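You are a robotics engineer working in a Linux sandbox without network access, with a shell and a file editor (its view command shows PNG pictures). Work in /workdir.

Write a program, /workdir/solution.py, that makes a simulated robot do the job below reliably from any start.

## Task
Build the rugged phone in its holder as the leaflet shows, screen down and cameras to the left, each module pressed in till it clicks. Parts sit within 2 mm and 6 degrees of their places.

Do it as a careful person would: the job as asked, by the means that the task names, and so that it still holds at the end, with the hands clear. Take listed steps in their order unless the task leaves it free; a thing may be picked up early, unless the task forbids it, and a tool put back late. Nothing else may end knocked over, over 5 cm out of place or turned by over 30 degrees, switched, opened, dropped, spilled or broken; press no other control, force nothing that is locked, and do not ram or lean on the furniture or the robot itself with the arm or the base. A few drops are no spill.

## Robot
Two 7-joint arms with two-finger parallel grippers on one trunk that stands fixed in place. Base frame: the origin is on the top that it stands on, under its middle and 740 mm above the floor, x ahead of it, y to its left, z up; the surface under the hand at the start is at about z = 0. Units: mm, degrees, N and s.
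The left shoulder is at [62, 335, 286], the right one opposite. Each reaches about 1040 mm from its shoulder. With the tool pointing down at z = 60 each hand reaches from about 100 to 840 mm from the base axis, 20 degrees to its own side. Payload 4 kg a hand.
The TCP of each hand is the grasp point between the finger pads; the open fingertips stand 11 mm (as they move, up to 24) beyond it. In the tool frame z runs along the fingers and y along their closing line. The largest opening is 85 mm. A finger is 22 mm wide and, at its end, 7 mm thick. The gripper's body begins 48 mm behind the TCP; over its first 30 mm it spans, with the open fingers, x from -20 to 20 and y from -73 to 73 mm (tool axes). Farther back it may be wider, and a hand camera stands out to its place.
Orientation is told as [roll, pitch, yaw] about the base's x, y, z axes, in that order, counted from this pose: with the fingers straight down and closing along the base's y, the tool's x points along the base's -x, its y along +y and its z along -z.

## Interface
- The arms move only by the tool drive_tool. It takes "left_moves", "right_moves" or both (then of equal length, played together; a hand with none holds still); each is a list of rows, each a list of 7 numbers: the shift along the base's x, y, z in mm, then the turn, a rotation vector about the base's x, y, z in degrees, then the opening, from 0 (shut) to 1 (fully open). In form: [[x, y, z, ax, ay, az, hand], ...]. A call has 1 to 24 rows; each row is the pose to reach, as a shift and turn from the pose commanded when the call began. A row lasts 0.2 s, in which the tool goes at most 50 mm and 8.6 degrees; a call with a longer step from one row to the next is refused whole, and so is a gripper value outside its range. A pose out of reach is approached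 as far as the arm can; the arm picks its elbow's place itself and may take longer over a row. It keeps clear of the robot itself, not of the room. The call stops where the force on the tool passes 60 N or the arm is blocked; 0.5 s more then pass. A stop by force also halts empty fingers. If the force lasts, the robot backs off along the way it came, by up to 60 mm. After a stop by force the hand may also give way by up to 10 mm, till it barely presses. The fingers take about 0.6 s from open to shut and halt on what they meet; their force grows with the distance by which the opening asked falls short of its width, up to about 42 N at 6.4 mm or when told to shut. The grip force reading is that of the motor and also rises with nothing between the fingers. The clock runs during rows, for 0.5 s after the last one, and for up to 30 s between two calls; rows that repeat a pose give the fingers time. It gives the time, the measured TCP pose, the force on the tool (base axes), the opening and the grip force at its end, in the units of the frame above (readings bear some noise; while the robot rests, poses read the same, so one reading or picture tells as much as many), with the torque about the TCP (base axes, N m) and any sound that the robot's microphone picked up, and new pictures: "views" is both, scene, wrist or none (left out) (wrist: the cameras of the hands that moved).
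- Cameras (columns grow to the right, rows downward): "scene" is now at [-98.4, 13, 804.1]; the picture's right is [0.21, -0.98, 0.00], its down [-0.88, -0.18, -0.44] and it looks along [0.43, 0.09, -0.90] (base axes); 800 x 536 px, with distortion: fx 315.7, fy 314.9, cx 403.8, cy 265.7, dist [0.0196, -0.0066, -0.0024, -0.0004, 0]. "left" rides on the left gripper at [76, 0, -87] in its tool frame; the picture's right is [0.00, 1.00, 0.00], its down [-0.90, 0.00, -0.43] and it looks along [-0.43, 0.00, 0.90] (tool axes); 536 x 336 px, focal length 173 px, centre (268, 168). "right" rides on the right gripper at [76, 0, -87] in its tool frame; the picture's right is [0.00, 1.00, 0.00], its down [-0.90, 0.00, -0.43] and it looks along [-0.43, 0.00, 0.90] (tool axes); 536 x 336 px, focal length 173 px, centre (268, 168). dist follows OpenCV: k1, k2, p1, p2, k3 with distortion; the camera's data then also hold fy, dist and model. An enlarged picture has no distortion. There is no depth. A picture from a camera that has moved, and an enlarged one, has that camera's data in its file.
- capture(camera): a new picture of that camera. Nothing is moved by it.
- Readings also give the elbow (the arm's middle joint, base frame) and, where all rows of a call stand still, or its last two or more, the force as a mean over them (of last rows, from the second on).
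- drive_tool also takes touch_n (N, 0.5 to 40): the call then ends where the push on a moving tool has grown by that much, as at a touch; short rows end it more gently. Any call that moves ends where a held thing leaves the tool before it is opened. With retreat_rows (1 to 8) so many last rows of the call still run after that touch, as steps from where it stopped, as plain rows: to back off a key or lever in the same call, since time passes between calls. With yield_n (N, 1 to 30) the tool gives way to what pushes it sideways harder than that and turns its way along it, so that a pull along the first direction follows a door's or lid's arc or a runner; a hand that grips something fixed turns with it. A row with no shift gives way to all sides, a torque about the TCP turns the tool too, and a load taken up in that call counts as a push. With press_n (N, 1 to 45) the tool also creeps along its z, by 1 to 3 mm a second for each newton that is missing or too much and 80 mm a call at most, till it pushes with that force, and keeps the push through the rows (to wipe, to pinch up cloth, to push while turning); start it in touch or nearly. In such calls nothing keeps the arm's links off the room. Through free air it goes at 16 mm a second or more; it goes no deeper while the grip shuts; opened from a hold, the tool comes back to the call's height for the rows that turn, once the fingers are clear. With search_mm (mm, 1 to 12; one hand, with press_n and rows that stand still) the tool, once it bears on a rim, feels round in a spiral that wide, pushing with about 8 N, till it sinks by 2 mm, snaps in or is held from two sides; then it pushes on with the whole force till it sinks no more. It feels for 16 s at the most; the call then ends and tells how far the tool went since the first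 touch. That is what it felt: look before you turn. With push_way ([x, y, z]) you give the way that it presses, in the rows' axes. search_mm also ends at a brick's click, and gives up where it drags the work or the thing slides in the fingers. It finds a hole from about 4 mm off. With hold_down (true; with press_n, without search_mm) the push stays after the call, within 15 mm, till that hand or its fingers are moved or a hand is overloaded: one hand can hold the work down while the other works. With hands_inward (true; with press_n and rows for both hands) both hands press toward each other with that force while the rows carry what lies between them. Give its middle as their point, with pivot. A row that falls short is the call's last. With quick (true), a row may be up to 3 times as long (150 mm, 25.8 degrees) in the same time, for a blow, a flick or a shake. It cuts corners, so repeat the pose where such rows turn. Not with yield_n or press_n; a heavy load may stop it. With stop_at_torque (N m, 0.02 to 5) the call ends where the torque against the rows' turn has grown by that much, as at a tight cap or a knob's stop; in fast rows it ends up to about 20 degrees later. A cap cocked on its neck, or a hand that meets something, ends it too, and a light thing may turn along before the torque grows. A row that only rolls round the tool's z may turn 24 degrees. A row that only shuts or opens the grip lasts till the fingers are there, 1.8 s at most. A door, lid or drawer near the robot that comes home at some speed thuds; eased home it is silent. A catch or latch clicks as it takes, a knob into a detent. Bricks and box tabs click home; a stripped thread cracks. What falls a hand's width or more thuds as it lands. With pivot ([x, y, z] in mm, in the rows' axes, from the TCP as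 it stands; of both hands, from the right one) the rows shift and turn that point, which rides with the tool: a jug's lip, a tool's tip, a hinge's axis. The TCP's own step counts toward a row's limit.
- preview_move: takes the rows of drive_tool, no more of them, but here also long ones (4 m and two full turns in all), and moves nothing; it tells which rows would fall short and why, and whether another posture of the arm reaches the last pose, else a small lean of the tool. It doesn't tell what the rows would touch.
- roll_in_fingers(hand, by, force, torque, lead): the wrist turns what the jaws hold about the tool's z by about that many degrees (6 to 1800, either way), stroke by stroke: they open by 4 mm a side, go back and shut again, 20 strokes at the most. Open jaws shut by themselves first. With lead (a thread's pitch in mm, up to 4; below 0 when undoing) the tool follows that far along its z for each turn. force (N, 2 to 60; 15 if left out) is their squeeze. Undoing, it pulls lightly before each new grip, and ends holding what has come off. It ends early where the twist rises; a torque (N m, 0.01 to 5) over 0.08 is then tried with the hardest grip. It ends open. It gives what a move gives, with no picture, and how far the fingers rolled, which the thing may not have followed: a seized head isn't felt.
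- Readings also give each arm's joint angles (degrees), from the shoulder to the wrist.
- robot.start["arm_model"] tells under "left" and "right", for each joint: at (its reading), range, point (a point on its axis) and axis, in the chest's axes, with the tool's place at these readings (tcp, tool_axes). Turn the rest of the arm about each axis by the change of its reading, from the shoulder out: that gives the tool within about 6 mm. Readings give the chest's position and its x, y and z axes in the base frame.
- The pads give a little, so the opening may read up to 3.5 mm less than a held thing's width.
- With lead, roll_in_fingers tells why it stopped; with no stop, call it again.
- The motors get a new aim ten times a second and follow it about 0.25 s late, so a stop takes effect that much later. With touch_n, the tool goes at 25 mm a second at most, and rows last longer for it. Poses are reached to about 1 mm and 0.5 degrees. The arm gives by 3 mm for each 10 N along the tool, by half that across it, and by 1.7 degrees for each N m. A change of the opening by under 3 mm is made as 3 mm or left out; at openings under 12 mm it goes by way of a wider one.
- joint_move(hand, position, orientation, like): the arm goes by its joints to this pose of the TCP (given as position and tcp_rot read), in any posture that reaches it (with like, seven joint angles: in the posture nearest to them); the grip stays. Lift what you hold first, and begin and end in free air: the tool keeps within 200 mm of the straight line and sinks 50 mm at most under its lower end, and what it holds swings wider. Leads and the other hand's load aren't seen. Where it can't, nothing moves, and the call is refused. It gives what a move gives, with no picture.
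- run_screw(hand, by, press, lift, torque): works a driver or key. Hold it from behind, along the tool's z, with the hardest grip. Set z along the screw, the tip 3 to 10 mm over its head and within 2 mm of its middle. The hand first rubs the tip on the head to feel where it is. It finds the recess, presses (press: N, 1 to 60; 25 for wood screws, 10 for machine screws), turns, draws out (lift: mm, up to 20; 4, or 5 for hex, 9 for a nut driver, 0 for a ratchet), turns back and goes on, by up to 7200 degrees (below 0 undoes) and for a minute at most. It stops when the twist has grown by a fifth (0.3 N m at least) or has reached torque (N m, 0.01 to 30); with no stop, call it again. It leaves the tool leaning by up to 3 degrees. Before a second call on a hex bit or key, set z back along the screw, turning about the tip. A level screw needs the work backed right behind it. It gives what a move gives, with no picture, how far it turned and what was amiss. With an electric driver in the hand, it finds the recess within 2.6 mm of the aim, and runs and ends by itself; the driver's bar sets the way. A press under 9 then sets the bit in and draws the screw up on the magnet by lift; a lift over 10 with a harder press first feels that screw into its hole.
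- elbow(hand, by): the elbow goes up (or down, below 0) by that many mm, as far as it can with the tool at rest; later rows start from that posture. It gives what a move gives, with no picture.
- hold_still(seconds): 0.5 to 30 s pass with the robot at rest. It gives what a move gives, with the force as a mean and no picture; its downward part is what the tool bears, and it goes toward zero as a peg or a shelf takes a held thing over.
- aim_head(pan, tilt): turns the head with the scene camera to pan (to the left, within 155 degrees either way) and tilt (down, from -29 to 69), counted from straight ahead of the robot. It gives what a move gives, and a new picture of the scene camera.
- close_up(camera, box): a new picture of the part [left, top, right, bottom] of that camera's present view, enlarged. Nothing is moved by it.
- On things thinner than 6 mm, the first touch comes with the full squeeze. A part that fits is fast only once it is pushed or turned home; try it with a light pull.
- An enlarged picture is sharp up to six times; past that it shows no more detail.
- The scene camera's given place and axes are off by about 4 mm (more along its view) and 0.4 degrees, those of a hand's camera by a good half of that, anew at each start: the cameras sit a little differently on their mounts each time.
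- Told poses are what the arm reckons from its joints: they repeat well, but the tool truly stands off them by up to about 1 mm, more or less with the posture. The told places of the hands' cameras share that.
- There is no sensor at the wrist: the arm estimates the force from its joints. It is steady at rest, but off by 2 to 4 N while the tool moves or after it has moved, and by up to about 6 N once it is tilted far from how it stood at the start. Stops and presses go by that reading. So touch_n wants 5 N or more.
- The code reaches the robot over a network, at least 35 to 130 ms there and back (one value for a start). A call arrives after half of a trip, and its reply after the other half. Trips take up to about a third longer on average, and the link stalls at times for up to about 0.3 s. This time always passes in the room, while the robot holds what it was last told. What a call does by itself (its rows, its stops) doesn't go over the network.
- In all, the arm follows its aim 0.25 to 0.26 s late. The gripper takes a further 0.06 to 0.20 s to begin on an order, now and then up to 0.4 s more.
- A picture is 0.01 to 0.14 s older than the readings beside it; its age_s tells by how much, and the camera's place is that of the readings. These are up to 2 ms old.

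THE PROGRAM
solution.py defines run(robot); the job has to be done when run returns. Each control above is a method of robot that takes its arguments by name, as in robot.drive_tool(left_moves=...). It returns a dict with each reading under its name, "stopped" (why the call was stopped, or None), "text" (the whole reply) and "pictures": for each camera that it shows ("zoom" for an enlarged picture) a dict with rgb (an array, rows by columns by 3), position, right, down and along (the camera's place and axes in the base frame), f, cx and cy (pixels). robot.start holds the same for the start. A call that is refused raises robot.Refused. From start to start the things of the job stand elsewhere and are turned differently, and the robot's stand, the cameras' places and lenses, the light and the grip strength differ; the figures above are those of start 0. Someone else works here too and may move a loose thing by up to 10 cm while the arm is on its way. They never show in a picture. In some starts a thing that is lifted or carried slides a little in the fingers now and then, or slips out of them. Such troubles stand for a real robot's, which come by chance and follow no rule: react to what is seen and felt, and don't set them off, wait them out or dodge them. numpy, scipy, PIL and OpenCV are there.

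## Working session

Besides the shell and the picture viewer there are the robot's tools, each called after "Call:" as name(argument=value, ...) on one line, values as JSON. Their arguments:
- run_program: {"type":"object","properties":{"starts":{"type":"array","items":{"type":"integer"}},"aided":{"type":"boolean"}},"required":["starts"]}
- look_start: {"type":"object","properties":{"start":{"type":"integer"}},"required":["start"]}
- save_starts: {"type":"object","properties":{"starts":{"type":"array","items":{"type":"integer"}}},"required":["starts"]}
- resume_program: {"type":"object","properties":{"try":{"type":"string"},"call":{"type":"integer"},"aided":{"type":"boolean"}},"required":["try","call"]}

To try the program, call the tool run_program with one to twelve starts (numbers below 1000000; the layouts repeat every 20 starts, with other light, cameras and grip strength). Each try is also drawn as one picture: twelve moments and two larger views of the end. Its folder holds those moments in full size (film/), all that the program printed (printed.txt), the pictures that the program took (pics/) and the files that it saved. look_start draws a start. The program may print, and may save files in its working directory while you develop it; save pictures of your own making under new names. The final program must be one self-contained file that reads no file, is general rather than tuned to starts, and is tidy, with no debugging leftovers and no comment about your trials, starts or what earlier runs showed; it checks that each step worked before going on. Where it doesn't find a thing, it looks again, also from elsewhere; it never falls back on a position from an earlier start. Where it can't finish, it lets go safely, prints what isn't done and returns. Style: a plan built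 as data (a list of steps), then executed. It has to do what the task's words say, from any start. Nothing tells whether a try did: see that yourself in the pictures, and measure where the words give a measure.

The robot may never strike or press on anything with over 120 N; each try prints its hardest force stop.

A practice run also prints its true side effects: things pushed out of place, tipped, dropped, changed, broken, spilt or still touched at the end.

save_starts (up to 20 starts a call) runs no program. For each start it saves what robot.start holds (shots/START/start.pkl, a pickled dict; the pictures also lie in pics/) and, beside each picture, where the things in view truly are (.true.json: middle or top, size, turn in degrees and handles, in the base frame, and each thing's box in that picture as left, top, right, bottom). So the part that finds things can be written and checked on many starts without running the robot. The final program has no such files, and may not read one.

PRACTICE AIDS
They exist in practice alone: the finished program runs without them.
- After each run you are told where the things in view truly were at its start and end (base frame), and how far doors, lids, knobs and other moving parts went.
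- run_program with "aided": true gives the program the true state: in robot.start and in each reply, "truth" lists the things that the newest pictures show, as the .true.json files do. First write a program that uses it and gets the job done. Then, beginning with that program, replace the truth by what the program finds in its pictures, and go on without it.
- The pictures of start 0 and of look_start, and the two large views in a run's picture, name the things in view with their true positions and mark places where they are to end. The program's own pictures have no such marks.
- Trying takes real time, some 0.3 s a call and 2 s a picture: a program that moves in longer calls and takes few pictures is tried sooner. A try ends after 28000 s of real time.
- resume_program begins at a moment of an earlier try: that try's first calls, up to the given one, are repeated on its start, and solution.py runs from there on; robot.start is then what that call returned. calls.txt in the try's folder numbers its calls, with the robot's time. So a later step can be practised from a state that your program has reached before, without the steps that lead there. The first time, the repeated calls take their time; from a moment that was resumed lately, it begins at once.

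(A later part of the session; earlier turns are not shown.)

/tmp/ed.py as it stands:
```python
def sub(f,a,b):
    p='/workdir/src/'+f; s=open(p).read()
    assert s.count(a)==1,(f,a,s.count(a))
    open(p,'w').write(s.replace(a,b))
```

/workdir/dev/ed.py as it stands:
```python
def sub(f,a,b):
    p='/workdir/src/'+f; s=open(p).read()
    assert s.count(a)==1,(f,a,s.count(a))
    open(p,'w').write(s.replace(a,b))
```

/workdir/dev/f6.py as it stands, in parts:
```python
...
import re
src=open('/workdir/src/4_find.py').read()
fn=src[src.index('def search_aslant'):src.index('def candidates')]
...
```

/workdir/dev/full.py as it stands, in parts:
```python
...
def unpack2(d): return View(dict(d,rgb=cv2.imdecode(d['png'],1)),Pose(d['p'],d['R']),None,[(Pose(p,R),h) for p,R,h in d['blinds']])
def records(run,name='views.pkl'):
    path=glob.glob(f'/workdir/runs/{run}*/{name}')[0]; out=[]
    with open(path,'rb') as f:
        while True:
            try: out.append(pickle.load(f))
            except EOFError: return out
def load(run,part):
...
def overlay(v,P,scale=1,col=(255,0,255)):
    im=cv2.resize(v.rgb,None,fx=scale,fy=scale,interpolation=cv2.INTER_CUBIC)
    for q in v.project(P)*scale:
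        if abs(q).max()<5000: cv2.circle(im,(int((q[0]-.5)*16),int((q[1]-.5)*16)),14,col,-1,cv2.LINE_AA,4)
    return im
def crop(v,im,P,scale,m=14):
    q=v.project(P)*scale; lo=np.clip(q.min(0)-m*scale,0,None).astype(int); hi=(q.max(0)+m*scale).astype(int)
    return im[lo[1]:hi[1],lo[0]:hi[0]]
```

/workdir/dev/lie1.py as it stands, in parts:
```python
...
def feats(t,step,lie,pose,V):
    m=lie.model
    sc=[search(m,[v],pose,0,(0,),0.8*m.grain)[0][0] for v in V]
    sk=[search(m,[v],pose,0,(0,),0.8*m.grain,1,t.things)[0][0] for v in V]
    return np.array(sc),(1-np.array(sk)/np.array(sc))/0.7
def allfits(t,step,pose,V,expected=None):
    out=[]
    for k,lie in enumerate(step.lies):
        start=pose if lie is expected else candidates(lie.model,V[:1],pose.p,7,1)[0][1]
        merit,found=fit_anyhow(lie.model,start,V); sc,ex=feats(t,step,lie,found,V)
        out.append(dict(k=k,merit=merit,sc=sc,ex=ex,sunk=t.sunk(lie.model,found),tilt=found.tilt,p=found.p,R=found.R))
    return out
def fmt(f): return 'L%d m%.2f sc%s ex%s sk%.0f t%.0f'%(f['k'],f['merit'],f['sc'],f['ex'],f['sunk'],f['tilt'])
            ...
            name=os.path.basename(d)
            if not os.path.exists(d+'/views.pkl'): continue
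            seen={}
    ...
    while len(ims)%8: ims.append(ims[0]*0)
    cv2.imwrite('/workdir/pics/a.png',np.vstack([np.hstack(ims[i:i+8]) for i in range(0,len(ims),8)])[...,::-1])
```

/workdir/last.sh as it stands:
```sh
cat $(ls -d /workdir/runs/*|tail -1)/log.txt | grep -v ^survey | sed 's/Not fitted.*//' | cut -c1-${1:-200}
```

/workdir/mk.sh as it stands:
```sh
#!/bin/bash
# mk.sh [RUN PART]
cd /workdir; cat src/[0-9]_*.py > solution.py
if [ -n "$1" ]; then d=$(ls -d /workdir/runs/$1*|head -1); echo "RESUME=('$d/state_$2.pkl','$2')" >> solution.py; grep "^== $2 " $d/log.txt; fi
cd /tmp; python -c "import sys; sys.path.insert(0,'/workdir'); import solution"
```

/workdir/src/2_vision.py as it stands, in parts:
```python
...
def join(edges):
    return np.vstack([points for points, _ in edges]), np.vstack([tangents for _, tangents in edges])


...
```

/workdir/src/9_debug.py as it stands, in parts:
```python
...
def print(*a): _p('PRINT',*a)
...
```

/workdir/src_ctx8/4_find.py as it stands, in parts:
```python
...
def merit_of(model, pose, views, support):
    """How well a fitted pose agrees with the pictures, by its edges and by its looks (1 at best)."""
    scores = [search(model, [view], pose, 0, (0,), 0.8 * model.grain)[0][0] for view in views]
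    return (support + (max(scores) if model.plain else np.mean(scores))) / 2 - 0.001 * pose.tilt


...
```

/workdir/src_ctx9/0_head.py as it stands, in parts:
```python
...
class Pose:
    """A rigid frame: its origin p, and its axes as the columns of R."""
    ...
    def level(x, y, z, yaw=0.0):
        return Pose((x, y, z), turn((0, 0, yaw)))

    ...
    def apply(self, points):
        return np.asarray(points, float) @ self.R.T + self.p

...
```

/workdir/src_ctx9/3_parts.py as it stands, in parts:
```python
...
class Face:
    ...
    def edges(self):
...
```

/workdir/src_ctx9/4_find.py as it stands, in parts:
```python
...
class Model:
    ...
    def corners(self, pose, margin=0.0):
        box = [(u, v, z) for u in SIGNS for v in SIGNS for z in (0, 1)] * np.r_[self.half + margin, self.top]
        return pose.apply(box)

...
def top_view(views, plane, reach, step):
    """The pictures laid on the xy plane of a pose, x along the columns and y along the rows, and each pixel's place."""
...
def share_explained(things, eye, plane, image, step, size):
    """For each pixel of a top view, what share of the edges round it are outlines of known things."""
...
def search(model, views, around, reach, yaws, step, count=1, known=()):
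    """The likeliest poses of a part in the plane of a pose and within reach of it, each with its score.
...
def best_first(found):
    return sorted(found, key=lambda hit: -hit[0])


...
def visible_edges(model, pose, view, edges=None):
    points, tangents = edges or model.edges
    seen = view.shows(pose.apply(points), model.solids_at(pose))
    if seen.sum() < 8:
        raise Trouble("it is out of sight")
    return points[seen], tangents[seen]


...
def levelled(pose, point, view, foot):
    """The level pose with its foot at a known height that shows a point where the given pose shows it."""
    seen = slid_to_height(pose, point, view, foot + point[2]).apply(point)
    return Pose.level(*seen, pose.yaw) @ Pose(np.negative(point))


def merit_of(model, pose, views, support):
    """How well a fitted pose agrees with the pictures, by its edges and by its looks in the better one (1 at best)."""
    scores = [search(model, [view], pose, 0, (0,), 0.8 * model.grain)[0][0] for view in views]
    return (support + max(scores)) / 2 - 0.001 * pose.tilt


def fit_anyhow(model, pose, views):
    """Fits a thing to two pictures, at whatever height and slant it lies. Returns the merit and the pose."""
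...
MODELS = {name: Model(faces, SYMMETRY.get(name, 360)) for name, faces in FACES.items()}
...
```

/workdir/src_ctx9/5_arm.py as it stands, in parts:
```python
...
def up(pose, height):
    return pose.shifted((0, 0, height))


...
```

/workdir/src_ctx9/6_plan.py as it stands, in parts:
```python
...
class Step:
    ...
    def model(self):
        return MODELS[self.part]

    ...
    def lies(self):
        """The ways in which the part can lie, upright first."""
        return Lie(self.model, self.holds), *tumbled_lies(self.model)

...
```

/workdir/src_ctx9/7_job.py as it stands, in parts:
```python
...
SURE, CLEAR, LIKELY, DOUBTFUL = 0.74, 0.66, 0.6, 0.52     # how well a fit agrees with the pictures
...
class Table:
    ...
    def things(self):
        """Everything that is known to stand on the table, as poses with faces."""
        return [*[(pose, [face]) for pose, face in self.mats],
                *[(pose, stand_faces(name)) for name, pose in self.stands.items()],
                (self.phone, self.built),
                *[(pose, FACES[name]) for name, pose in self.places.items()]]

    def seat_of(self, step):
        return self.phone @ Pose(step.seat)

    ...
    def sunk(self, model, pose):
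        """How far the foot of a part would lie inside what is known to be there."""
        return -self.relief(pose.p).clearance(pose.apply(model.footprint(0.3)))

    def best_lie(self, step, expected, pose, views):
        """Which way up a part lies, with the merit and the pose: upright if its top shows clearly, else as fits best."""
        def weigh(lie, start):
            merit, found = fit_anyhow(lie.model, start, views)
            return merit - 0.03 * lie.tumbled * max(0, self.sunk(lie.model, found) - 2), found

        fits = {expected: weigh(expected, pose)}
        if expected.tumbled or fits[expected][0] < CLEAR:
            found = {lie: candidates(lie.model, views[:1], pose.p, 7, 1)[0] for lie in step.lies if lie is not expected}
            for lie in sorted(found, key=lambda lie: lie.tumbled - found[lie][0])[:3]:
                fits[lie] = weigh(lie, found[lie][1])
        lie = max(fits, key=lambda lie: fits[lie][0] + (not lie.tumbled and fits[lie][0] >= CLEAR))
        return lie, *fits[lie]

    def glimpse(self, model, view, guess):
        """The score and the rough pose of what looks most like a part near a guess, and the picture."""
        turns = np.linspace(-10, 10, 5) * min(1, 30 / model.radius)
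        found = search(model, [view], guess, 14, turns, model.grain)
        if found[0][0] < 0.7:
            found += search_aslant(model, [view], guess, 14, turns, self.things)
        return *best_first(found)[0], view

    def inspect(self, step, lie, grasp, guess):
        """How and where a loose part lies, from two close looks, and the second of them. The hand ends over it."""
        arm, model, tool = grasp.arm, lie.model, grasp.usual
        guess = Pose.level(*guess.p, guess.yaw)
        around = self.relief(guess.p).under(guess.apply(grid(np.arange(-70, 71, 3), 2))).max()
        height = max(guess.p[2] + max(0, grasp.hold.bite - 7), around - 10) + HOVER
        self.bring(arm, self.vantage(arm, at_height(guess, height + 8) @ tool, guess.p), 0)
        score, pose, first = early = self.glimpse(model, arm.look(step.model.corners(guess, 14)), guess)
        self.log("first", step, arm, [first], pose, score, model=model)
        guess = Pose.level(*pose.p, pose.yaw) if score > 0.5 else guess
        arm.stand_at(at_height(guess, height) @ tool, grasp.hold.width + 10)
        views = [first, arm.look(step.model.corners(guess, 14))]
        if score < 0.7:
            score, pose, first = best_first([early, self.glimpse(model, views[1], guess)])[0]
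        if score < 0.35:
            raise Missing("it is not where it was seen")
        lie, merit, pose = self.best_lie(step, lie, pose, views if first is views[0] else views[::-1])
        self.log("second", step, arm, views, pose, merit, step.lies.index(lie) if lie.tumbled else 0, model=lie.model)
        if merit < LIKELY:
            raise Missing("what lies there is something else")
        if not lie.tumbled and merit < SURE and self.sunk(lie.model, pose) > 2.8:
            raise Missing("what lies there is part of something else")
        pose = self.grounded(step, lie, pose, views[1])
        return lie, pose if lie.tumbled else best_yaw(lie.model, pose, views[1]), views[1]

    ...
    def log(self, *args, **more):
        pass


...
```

```bash
cd /workdir/dev; python - <<'E'
from ed import sub
sub('4_find.py','''    """How well a fitted pose agrees with the pictures, by its edges and by its looks in the better one (1 at best)."""
    scores = [search(model, [view], pose, 0, (0,), 0.8 * model.grain)[0][0] for view in views]
    return (support + max(scores)) / 2 - 0.001 * pose.tilt''','''    """How well a fitted pose agrees with the pictures, by its edges and by its looks (1 at best)."""
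    scores = [search(model, [view], pose, 0, (0,), 0.8 * model.grain)[0][0] for view in views]
    return (support + 0.7 * max(scores) + 0.3 * min(scores)) / 2 - 0.001 * pose.tilt''')
E
cat > fp.py <<'E'
from full import *
from lie1 import feats
ims=[]
for run in sys.argv[1:]:
    out=[]
    for r in records(run):
        if r['tag']!='phone': continue
        t,step=load(run,r['part']); V=[unpack2(v) for v in r['views']]
        t.phone=levelled(Pose(r['p'],r['R']),step.seat,V[0],20); g=up(t.seat_of(step),1)
        score,pose,first=best_first([t.glimpse(step.model,v,g) for v in V])[0]
        if score<0.35: continue
        lie,merit,pose=t.best_lie(step,step.lies[0],pose,V if first is V[0] else V[::-1]); sunk=t.sunk(lie.model,pose)
        ok=merit>=LIKELY and not(not lie.tumbled and merit<SURE and sunk>2.8)
        out.append('%s:%s%d/%.2f/%.0f/g%.2f/ex%.2f'%(step.part,'FALSE'*int(ok),step.lies.index(lie),merit,sunk,score,feats(t,step,lie,pose,V)[1].mean()))
        if ok:
            m=lie.model; v=V[0]; c=crop(v,overlay(v,pose.apply(visible_edges(m,pose,v)[0]),3),m.corners(pose,3),3); ims.append(cv2.resize(c,(200,200)))
    print(run,' '.join(out),flush=True)
while len(ims)%6: ims.append(ims[0]*0)
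if ims: cv2.imwrite('/workdir/pics/a.png',np.vstack([np.hstack(ims[i:i+6]) for i in range(0,len(ims),6)])[...,::-1])
E
time python fp.py 046_start64 046_start70
```

```text
046_start64 antenna:FALSE1/0.71/3/g0.40/ex0.96 earpiece:FALSE1/0.66/6/g0.52/ex0.93 motor:FALSE1/0.81/4/g0.36/ex0.96 speaker:FALSE1/0.61/5/g0.39/ex0.60 card:FALSE1/0.80/2/g0.52/ex0.87 shield:FALSE1/0.69/5/g0.46/ex0.90 medium:1/0.54/6/g0.48/ex0.88 large:0/0.46/11/g0.51/ex0.94 cell:0/0.38/8/g0.54/ex0.77 link:2/0.58/-3/g0.52/ex0.94
046_start70 earpiece:FALSE1/0.76/1/g0.50/ex0.95 motor:FALSE1/0.80/5/g0.36/ex0.95 speaker:FALSE1/0.66/5/g0.39/ex0.66 card:FALSE1/0.82/2/g0.53/ex0.87 shield:FALSE1/0.60/6/g0.39/ex0.94 medium:FALSE1/0.68/6/g0.45/ex0.94 large:0/0.47/7/g0.42/ex0.95 cell:0/0.40/-1/g0.53/ex0.82 link:FALSE2/0.67/-1/g0.53/ex0.96
real	3m8.302s
user	3m6.813s
sys	0m0.528s
```

```bash
cd /workdir/dev; cat > lie2.py <<'E'
from lie1 import *
n=0; ims=[]
for d in sorted(glob.glob('/workdir/runs/0[34]*')):
    name=os.path.basename(d)
    if not os.path.exists(d+'/views.pkl'): continue
    if not any(' second ' in l and float(l.split()[6])>19 for l in open(d+'/log.txt')): continue
    seen={}
    for r in records(name):
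        if r['tag']!='second' or r['support']<0.58 or r['p'][2]<19: continue
        m=MODELS[r['part']]; upright=len(r['edges'][0])==len(m.edges[0]) and np.allclose(r['edges'][0],m.edges[0])
        key=(r['part'],upright); seen[key]=seen.get(key,0)+1
        if seen[key]>1: continue
        try: t,step=load(name,r['part'])
        except Exception as e: continue
        V=[unpack2(v) for v in r['views']]; pose=Pose(r['p'],r['R'])
        F=allfits(t,step,pose,V,step.lies[0] if upright else None)
        b=max(F,key=lambda f:f['merit'])
        print(n,name,r['part'],'U' if upright else 'T','|',fmt(F[0]),'|',fmt(max(F[1:],key=lambda f:f['merit'])) if F[1:] else '',flush=True)
        mm=step.lies[b['k']].model; P=Pose(b['p'],b['R']); v=V[0]
        try: c=crop(v,overlay(v,P.apply(visible_edges(mm,P,v)[0]),2),m.corners(pose,3),2); c=cv2.resize(c,(180,180))
        except Exception: c=np.zeros((180,180,3),np.uint8)
        cv2.putText(c,str(n),(2,14),0,0.5,(255,255,0),1); ims.append(c); n+=1
while len(ims)%7: ims.append(ims[0]*0)
cv2.imwrite('/workdir/pics/a.png',np.vstack([np.hstack(ims[i:i+7]) for i in range(0,len(ims),7)])[...,::-1])
E
time python lie2.py
```

```text
0 035_start40 frame U | L0 m0.87 sc[0.71 0.79] ex[0.1 0.1] sk-1 t0 | 
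1 038_start53 cell U | L0 m0.67 sc[0.57 0.64] ex[0.46 0.55] sk-2 t1 | 
2 038_start56 cell U | L0 m0.65 sc[0.58 0.62] ex[0.5  0.56] sk-3 t3 | 
3 038_start59 charge U | L0 m0.80 sc[0.77 0.61] ex[0.37 0.37] sk0 t0 | L1 m0.61 sc[0.46 0.33] ex[0.41 0.41] sk-1 t2
4 043_start52 small U | L0 m0.84 sc[0.85 0.76] ex[0.37 0.69] sk-2 t1 | L2 m0.57 sc[0.38 0.47] ex[0.71 0.9 ] sk2 t2
5 045_start59 window U | L0 m0.93 sc[0.87 0.9 ] ex[0.43 0.39] sk-1 t2 | L1 m0.50 sc[0.3  0.35] ex[0.43 0.39] sk-1 t1
6 046_start69 earpiece T | L0 m0.28 sc[0.21 0.21] ex[0.91 0.87] sk-0 t3 | L1 m0.53 sc[0.47 0.36] ex[0.88 0.85] sk0 t3
real	0m25.867s
user	0m25.569s
sys	0m0.269s
```

View /workdir/pics/a.png

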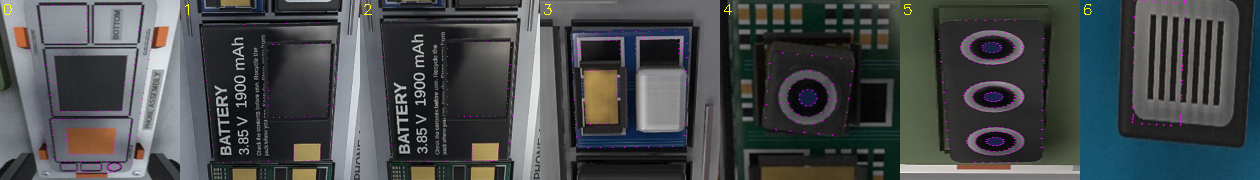

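```bash
cd /workdir/dev; python - <<'E'
from ed import sub
sub('7_job.py','''    def best_lie(self, step, expected, pose, views):
        """Which way up a part lies, with the merit and the pose: upright if its top shows clearly, else as fits best."""
        def weigh(lie, start):
            merit, found = fit_anyhow(lie.model, start, views)
            return merit - 0.03 * lie.tumbled * max(0, self.sunk(lie.model, found) - 2), found
''','''    def explained(self, model, pose, view):
        """What share of the edges that a picture shows at the place of a part belong to known things."""
        plane = pose @ Pose((0, 0, model.level))
        image, _ = top_view([view], plane, model.radius + 4 * model.grain, model.grain)
        shares = share_explained(self.things, view.camera.p, plane, image, model.grain, model.size)
        return shares.flat[shares.size // 2]

    def best_lie(self, step, expected, pose, views):
        """Which way up a part lies, with the merit and the pose: upright if its top shows clearly, else as fits best."""
        def weigh(lie, start):
            merit, found = fit_anyhow(lie.model, start, views)
            if lie.tumbled:
                explained = np.mean([self.explained(lie.model, found, view) for view in views])
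                merit -= 0.03 * max(0, self.sunk(lie.model, found) - 2) + max(0, explained - 0.55)
            return merit, found
''')
sub('7_job.py','''        if merit < LIKELY:
''','''        if merit < (DOUBTFUL if lie.model.size > 40 else LIKELY):
''')
E
python -c "
from full import *
print({n:round(m.size) for n,m in MODELS.items()})"
cd ..; python dev/ev.py 046_start64 cover | cut -c1-220; python dev/ev.py 046_start75 grip | cut -c1-220
```

```text
{'holder': 139, 'frame': 98, 'antenna': 9, 'earpiece': 11, 'motor': 9, 'board': 50, 'speaker': 21, 'charge': 21, 'card': 13, 'shield': 13, 'small': 9, 'medium': 11, 'large': 13, 'cell': 50, 'ribbon': 27, 'link': 13, 'coil': 24, 'cover': 98, 'grip': 30, 'reader': 12, 'window': 30}
## 046_start64 20 steps END real 1914
cover call 748 real 1628
1229 cover phone l (373.8 29.7 20.55 y-90.0 t0.5) s=0.75  
1233 cover first l (483.9 23.7 13.00 y-78.4 t0.0) s=0.35  
PRINT back cover: it is not where it was seen
1270 cover first l (477.8 91.8 2.00 y-80.2 t0.0) s=0.52  
1275 cover second l (477.8 93.3 0.49 y-79.9 t0.3) s=0.72 0 
1287 cover gripped l  [0.24 -0.01 24.20 | t0.1] v 0 74 w64.1 g17 F[0 4 1]
1291 cover in hand l (373.7 29.5 42.89 y-89.8 t0.3) s=0.87 [-0.00 0.05 0.00 | 0.1 0.2 0.0] 
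1300 cover down l  [0.04 0.14 -0.10 | 0.1 -0.3 -0.1] 1.50 w64.1 g17 F[0 1 2]
1300 cover in hand l (373.8 30.1 25.67 y-89.8 t0.2) s=0.89 [-0.05 0.05 -0.00 | 0.1 -0.1 -0.0] 
1304 cover seated l (374.6 29.8 25.00 y-89.8 t0.2) s=0.89 [0.02 0.73 1.00 | 0.2 0.0 0.2] 
cover press [0.2 -0.3] -2.2:13 -2.1:20 -1.9:27 -0.7:31snap -0.6:37 
## 046_start75 20 steps END real 1969
grip call 735 real 1585
1225 grip phone r (373.8 29.3 20.72 y-90.1 t0.3) s=0.88  
1233 grip first r (391.5 -305.3 13.00 y-116.5 t0.0) s=0.96  
1237 grip second r (391.6 -305.1 13.39 y-116.2 t0.8) s=0.98 0 
1254 grip gripped r  [0.11 -0.26 24.40 | t0.1] v 0 28 w18.1 g19 F[-1  1  0]
STOPPED 1258.1 drive_tool [fit, place, carry_over, follow, drive] stopped in row 19 (right hand): the held thing left the tool; the comm [array([ 387., -123.,   39.])]
PRINT finger grip: the right arm did not finish a move: stopped in row 19 (right hand): the held thing left the tool; the commanded pose is now the measured one
HITS 3 [(0, 393, -156, 2, 73, 0, 0.87), (0, 393, -155, 6, 76, 28, 0.84), (0, 393, -158, 6, 73, 28, 0.83), (2, 387, -152, 2, 164, 0, 0.72)]
1307 grip first r (411.1 -146.5 13.00 y-111.5 t0.0) s=-0.10  
PRINT finger grip: it is not where it was seen
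1331 grip phone l (373.3 28.5 21.12 y-90.1 t0.4) s=0.75  
1338 grip first l (414.5 -139.7 13.48 y-119.8 t28.0) s=0.09  
PRINT finger grip: it is not where it was seen
1354 grip first l (377.5 -157.0 13.00 y-116.5 t0.0) s=0.25  
PRINT finger grip: it is not where it was seen
1376 grip first r (381.7 -172.6 2.00 y-25.9 t0.0) s=0.48  
1380 grip second r (375.2 -177.1 8.46 y63.5 t0.8) s=0.25 1 
PRINT finger grip: what lies there is something else
HITS 4 [(0, 429, -110, 2, 64, 0, 0.93), (0, 429, -109, 2, 64, 0, 0.92), (0, 429, -108, 6, 63, 28, 0.88), (1, 428, -110, 2, 64, 0, 0.76)]
1443 grip phone r (373.7 29.4 20.65 y-90.1 t0.2) s=0.89  
1450 grip first r (429.8 -109.0 2.00 y-116.5 t0.0) s=0.95  
1453 grip second r (429.5 -109.2 0.95 y-116.3 t1.2) s=0.98 0 
1473 grip gripped r  [-0.36 0.34 24.20 | t0.1] v 0 28 w18.1 g18 F[-1  0  5]
1477 grip in hand r (373.7 1.3 46.25 y-90.4 t0.5) s=1.00 [-0.19 0.32 0.00 | -0.3 -0.4 -0.0] 
1488 grip down r  [0.06 -0.15 -0.06 | 0.3 0.1 -0.2] 1.94 w18.1 g18 F[-1  0  0]
1488 grip in hand r (373.3 1.2 38.31 y-89.9 t0.1) s=1.00 [-0.00 0.02 -0.00 | 0.2 0.0 -0.0] 
1491 grip seated r (373.3 0.9 37.00 y-89.8 t0.6) s=0.99 [0.35 -0.37 1.00 | 0.1 -0.6 0.3] 
grip press [0.1 0.9] -1.6:11 -1.5:15 -0.6:20snap -0.6:25 
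```

```bash
cd /workdir; ./mk.sh 046_start69 earpiece; echo "ONLY='earpiece'" >> solution.py; ls runs | grep 046_start69
```

```text
== earpiece call 105 real 691
046_start69
```

Call:
resume_program(try="046_start69", call=105)

```text
start 69: the program ran to its end; ended at 394 s after 109 calls; force stops 0; side effects: none; picture: runs/047_start69/film.png
truly, at the start (base frame, mm): screen frame middle [138.0, -111.0, 16.0], turned -17.0 degrees; earpiece middle [82.0, 192.0, 16.0], turned -50.0 degrees; antenna block middle [162.0, 202.0, 16.0], turned -49.0 degrees; main board middle [382.0, -242.0, 16.0], turned -83.0 degrees; charge board middle [124.0, 237.0, 16.0], turned -38.0 degrees; loudspeaker middle [156.0, 41.0, 16.0], turned -41.0 degrees; copper shield middle [201.0, 167.0, 15.0], turned -44.0 degrees; card module middle [117.0, 76.0, 15.0], turned -37.0 degrees; large camera middle [121.0, 156.0, 17.0], turned -44.0 degrees; medium camera middle [40.0, 146.0, 16.0], turned -50.0 degrees; phone cell middle [298.0, -250.0, 17.0], turned -85.0 degrees; charging coil middle [302.0, -326.0, 14.0], turned -82.0 degrees; red power link middle [163.0, 117.0, 17.0], turned -43.0 degrees; orange bridge ribbon middle [385.0, -346.0, 17.0], turned -86.0 degrees; green back cover middle [350.0, 35.0, 7.0], turned -55.0 degrees; camera window middle [322.0, -387.0, 15.0], turned -80.0 degrees
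truly, at the end (base frame, mm): screen frame middle [278.0, -33.0, 23.0], turned -45.0 degrees; earpiece middle [231.0, 15.0, 27.0], turned -45.0 degrees; antenna block middle [243.0, 27.0, 27.0], turned -45.0 degrees; main board middle [382.0, -242.0, 16.0], turned -83.0 degrees; charge board middle [124.0, 237.0, 16.0], turned -38.0 degrees; loudspeaker middle [156.0, 41.0, 16.0], turned -41.0 degrees; copper shield middle [201.0, 167.0, 15.0], turned -44.0 degrees; card module middle [117.0, 76.0, 15.0], turned -37.0 degrees; large camera middle [121.0, 156.0, 17.0], turned -44.0 degrees; medium camera middle [40.0, 146.0, 16.0], turned -50.0 degrees; phone cell middle [298.0, -250.0, 17.0], turned -85.0 degrees; charging coil middle [302.0, -326.0, 14.0], turned -82.0 degrees; red power link middle [164.0, 117.0, 17.0], turned -42.0 degrees; orange bridge ribbon middle [385.0, -346.0, 17.0], turned -86.0 degrees; green back cover middle [350.0, 35.0, 7.0], turned -55.0 degrees; camera window middle [322.0, -387.0, 15.0], turned -80.0 degrees
```

```bash
cd /workdir; ./last.sh | cut -c1-200
```

```text
== earpiece call 105 real 144
218 earpiece phone r (277.9 -32.0 20.40 y-45.1 t0.4) s=0.96  
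225 earpiece first r (81.8 192.4 13.00 y-51.5 t0.0) s=0.84  
228 earpiece second r (81.6 192.1 13.65 y-49.6 t0.3) s=0.94 0 
238 earpiece gripped r  [3.48 -0.18 26.40 | t12.9] v 13 24 w14.0 g18 F[-2 -1 -1]
STOPPED 241.3 drive_tool ['fit', 'place', 'carry_over', 'follow', 'drive'] stopped in row 14 (right hand): the held thing left the tool; the comm [array([145., 102.,  56.])]
PRINT earpiece: the right arm did not finish a move: stopped in row 14 (right hand): the held thing left the tool; the commanded pose is now the measured one
HITS 0 [(1, 140, 112, 2, 133, 0, 0.88), (1, 140, 112, 2, 133, 0, 0.86), (1, 142, 114, 26, 133, 0, 0.76), (2, 139, 113, 2, 134, 0, 0.62)]
270 earpiece first r (140.4 111.3 2.00 y-46.5 t0.0) s=0.82  
272 earpiece second r (139.6 111.9 6.43 y-47.6 t2.6) s=0.77 1 
289 earpiece gripped r  [-10.48 0.09 25.00 | t3.9] v -4 23.95 w14.0 g18 F[ 0  0 -1]
299 earpiece turned r  [-69.12 186.64 8.61 | t65.4] -4 [-55.90 183.10 26.40 | t61.5] w14.0 g17 F[-1 -3  1]
HITS 1 [(0, -64, 182, 2, 166, 0, 0.9), (0, -63, 182, 2, -15, 0, 0.88), (0, -63, 182, 2, 166, 0, 0.85), (0, -64, 182, 2, 166, 0, 0.83)]
339 earpiece phone l (277.0 -33.2 20.52 y-45.4 t0.3) s=0.98  
350 earpiece first l (-65.0 181.7 2.00 y-13.7 t0.0) s=0.79  
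352 earpiece second l (-63.9 183.2 0.10 y-15.5 t0.2) s=0.94 0 
364 earpiece gripped l  [-0.01 -3.58 26.10 | t13.0] u -13 18 w8.1 g33 F[ 1 -1  3]
372 earpiece in hand l (229.9 14.9 38.08 y-45.5 t0.2) s=1.00 [-0.01 0.31 -0.01 | -0.1 0.0 -0.2] 
377 earpiece down l  [-0.16 -0.00 0.40 | -0.0 0.1 0.1] 1.95 w8.1 g33 F[ 1 -2 -1]
377 earpiece in hand l (230.0 15.5 25.79 y-45.0 t0.4) s=1.00 [-0.03 0.03 0.02 | 0.5 0.2 0.4] 
380 earpiece seated l (230.4 15.2 25.00 y-45.6 t0.7) s=0.88 [0.29 0.62 1.00 | 0.5 -0.5 -0.2] 
earpiece press [0.3 -0.5] -1.0:10 -0.8:17 0.4:23snap 0.5:30 
PRINT Stopped at the coin motor: enough. 
END real 327 rss 183
```

```bash
cd /workdir/dev; python - <<'E'
from full import *
n=0
for r in records('046_start69'):
    if r['tag']=='second' and r['part']=='earpiece' and r['support']>0.6 and n<6:
        n+=1; t,step=load('046_start69','earpiece'); V=[unpack2(v) for v in r['views']]
        lie,m,p=t.best_lie(step,step.lies[2],Pose.level(*r['p'],Pose(R=r['R']).yaw),V); print(round(r['t']),step.lies.index(lie),round(m,2),end=' | ')
E
cd ..; ./mk.sh
```

```text
231 0 0.91 | 276 2 0.85 | 300 2 0.8 | 343 2 0.84 | 366 2 0.8 | 437 0 0.25 | 
```

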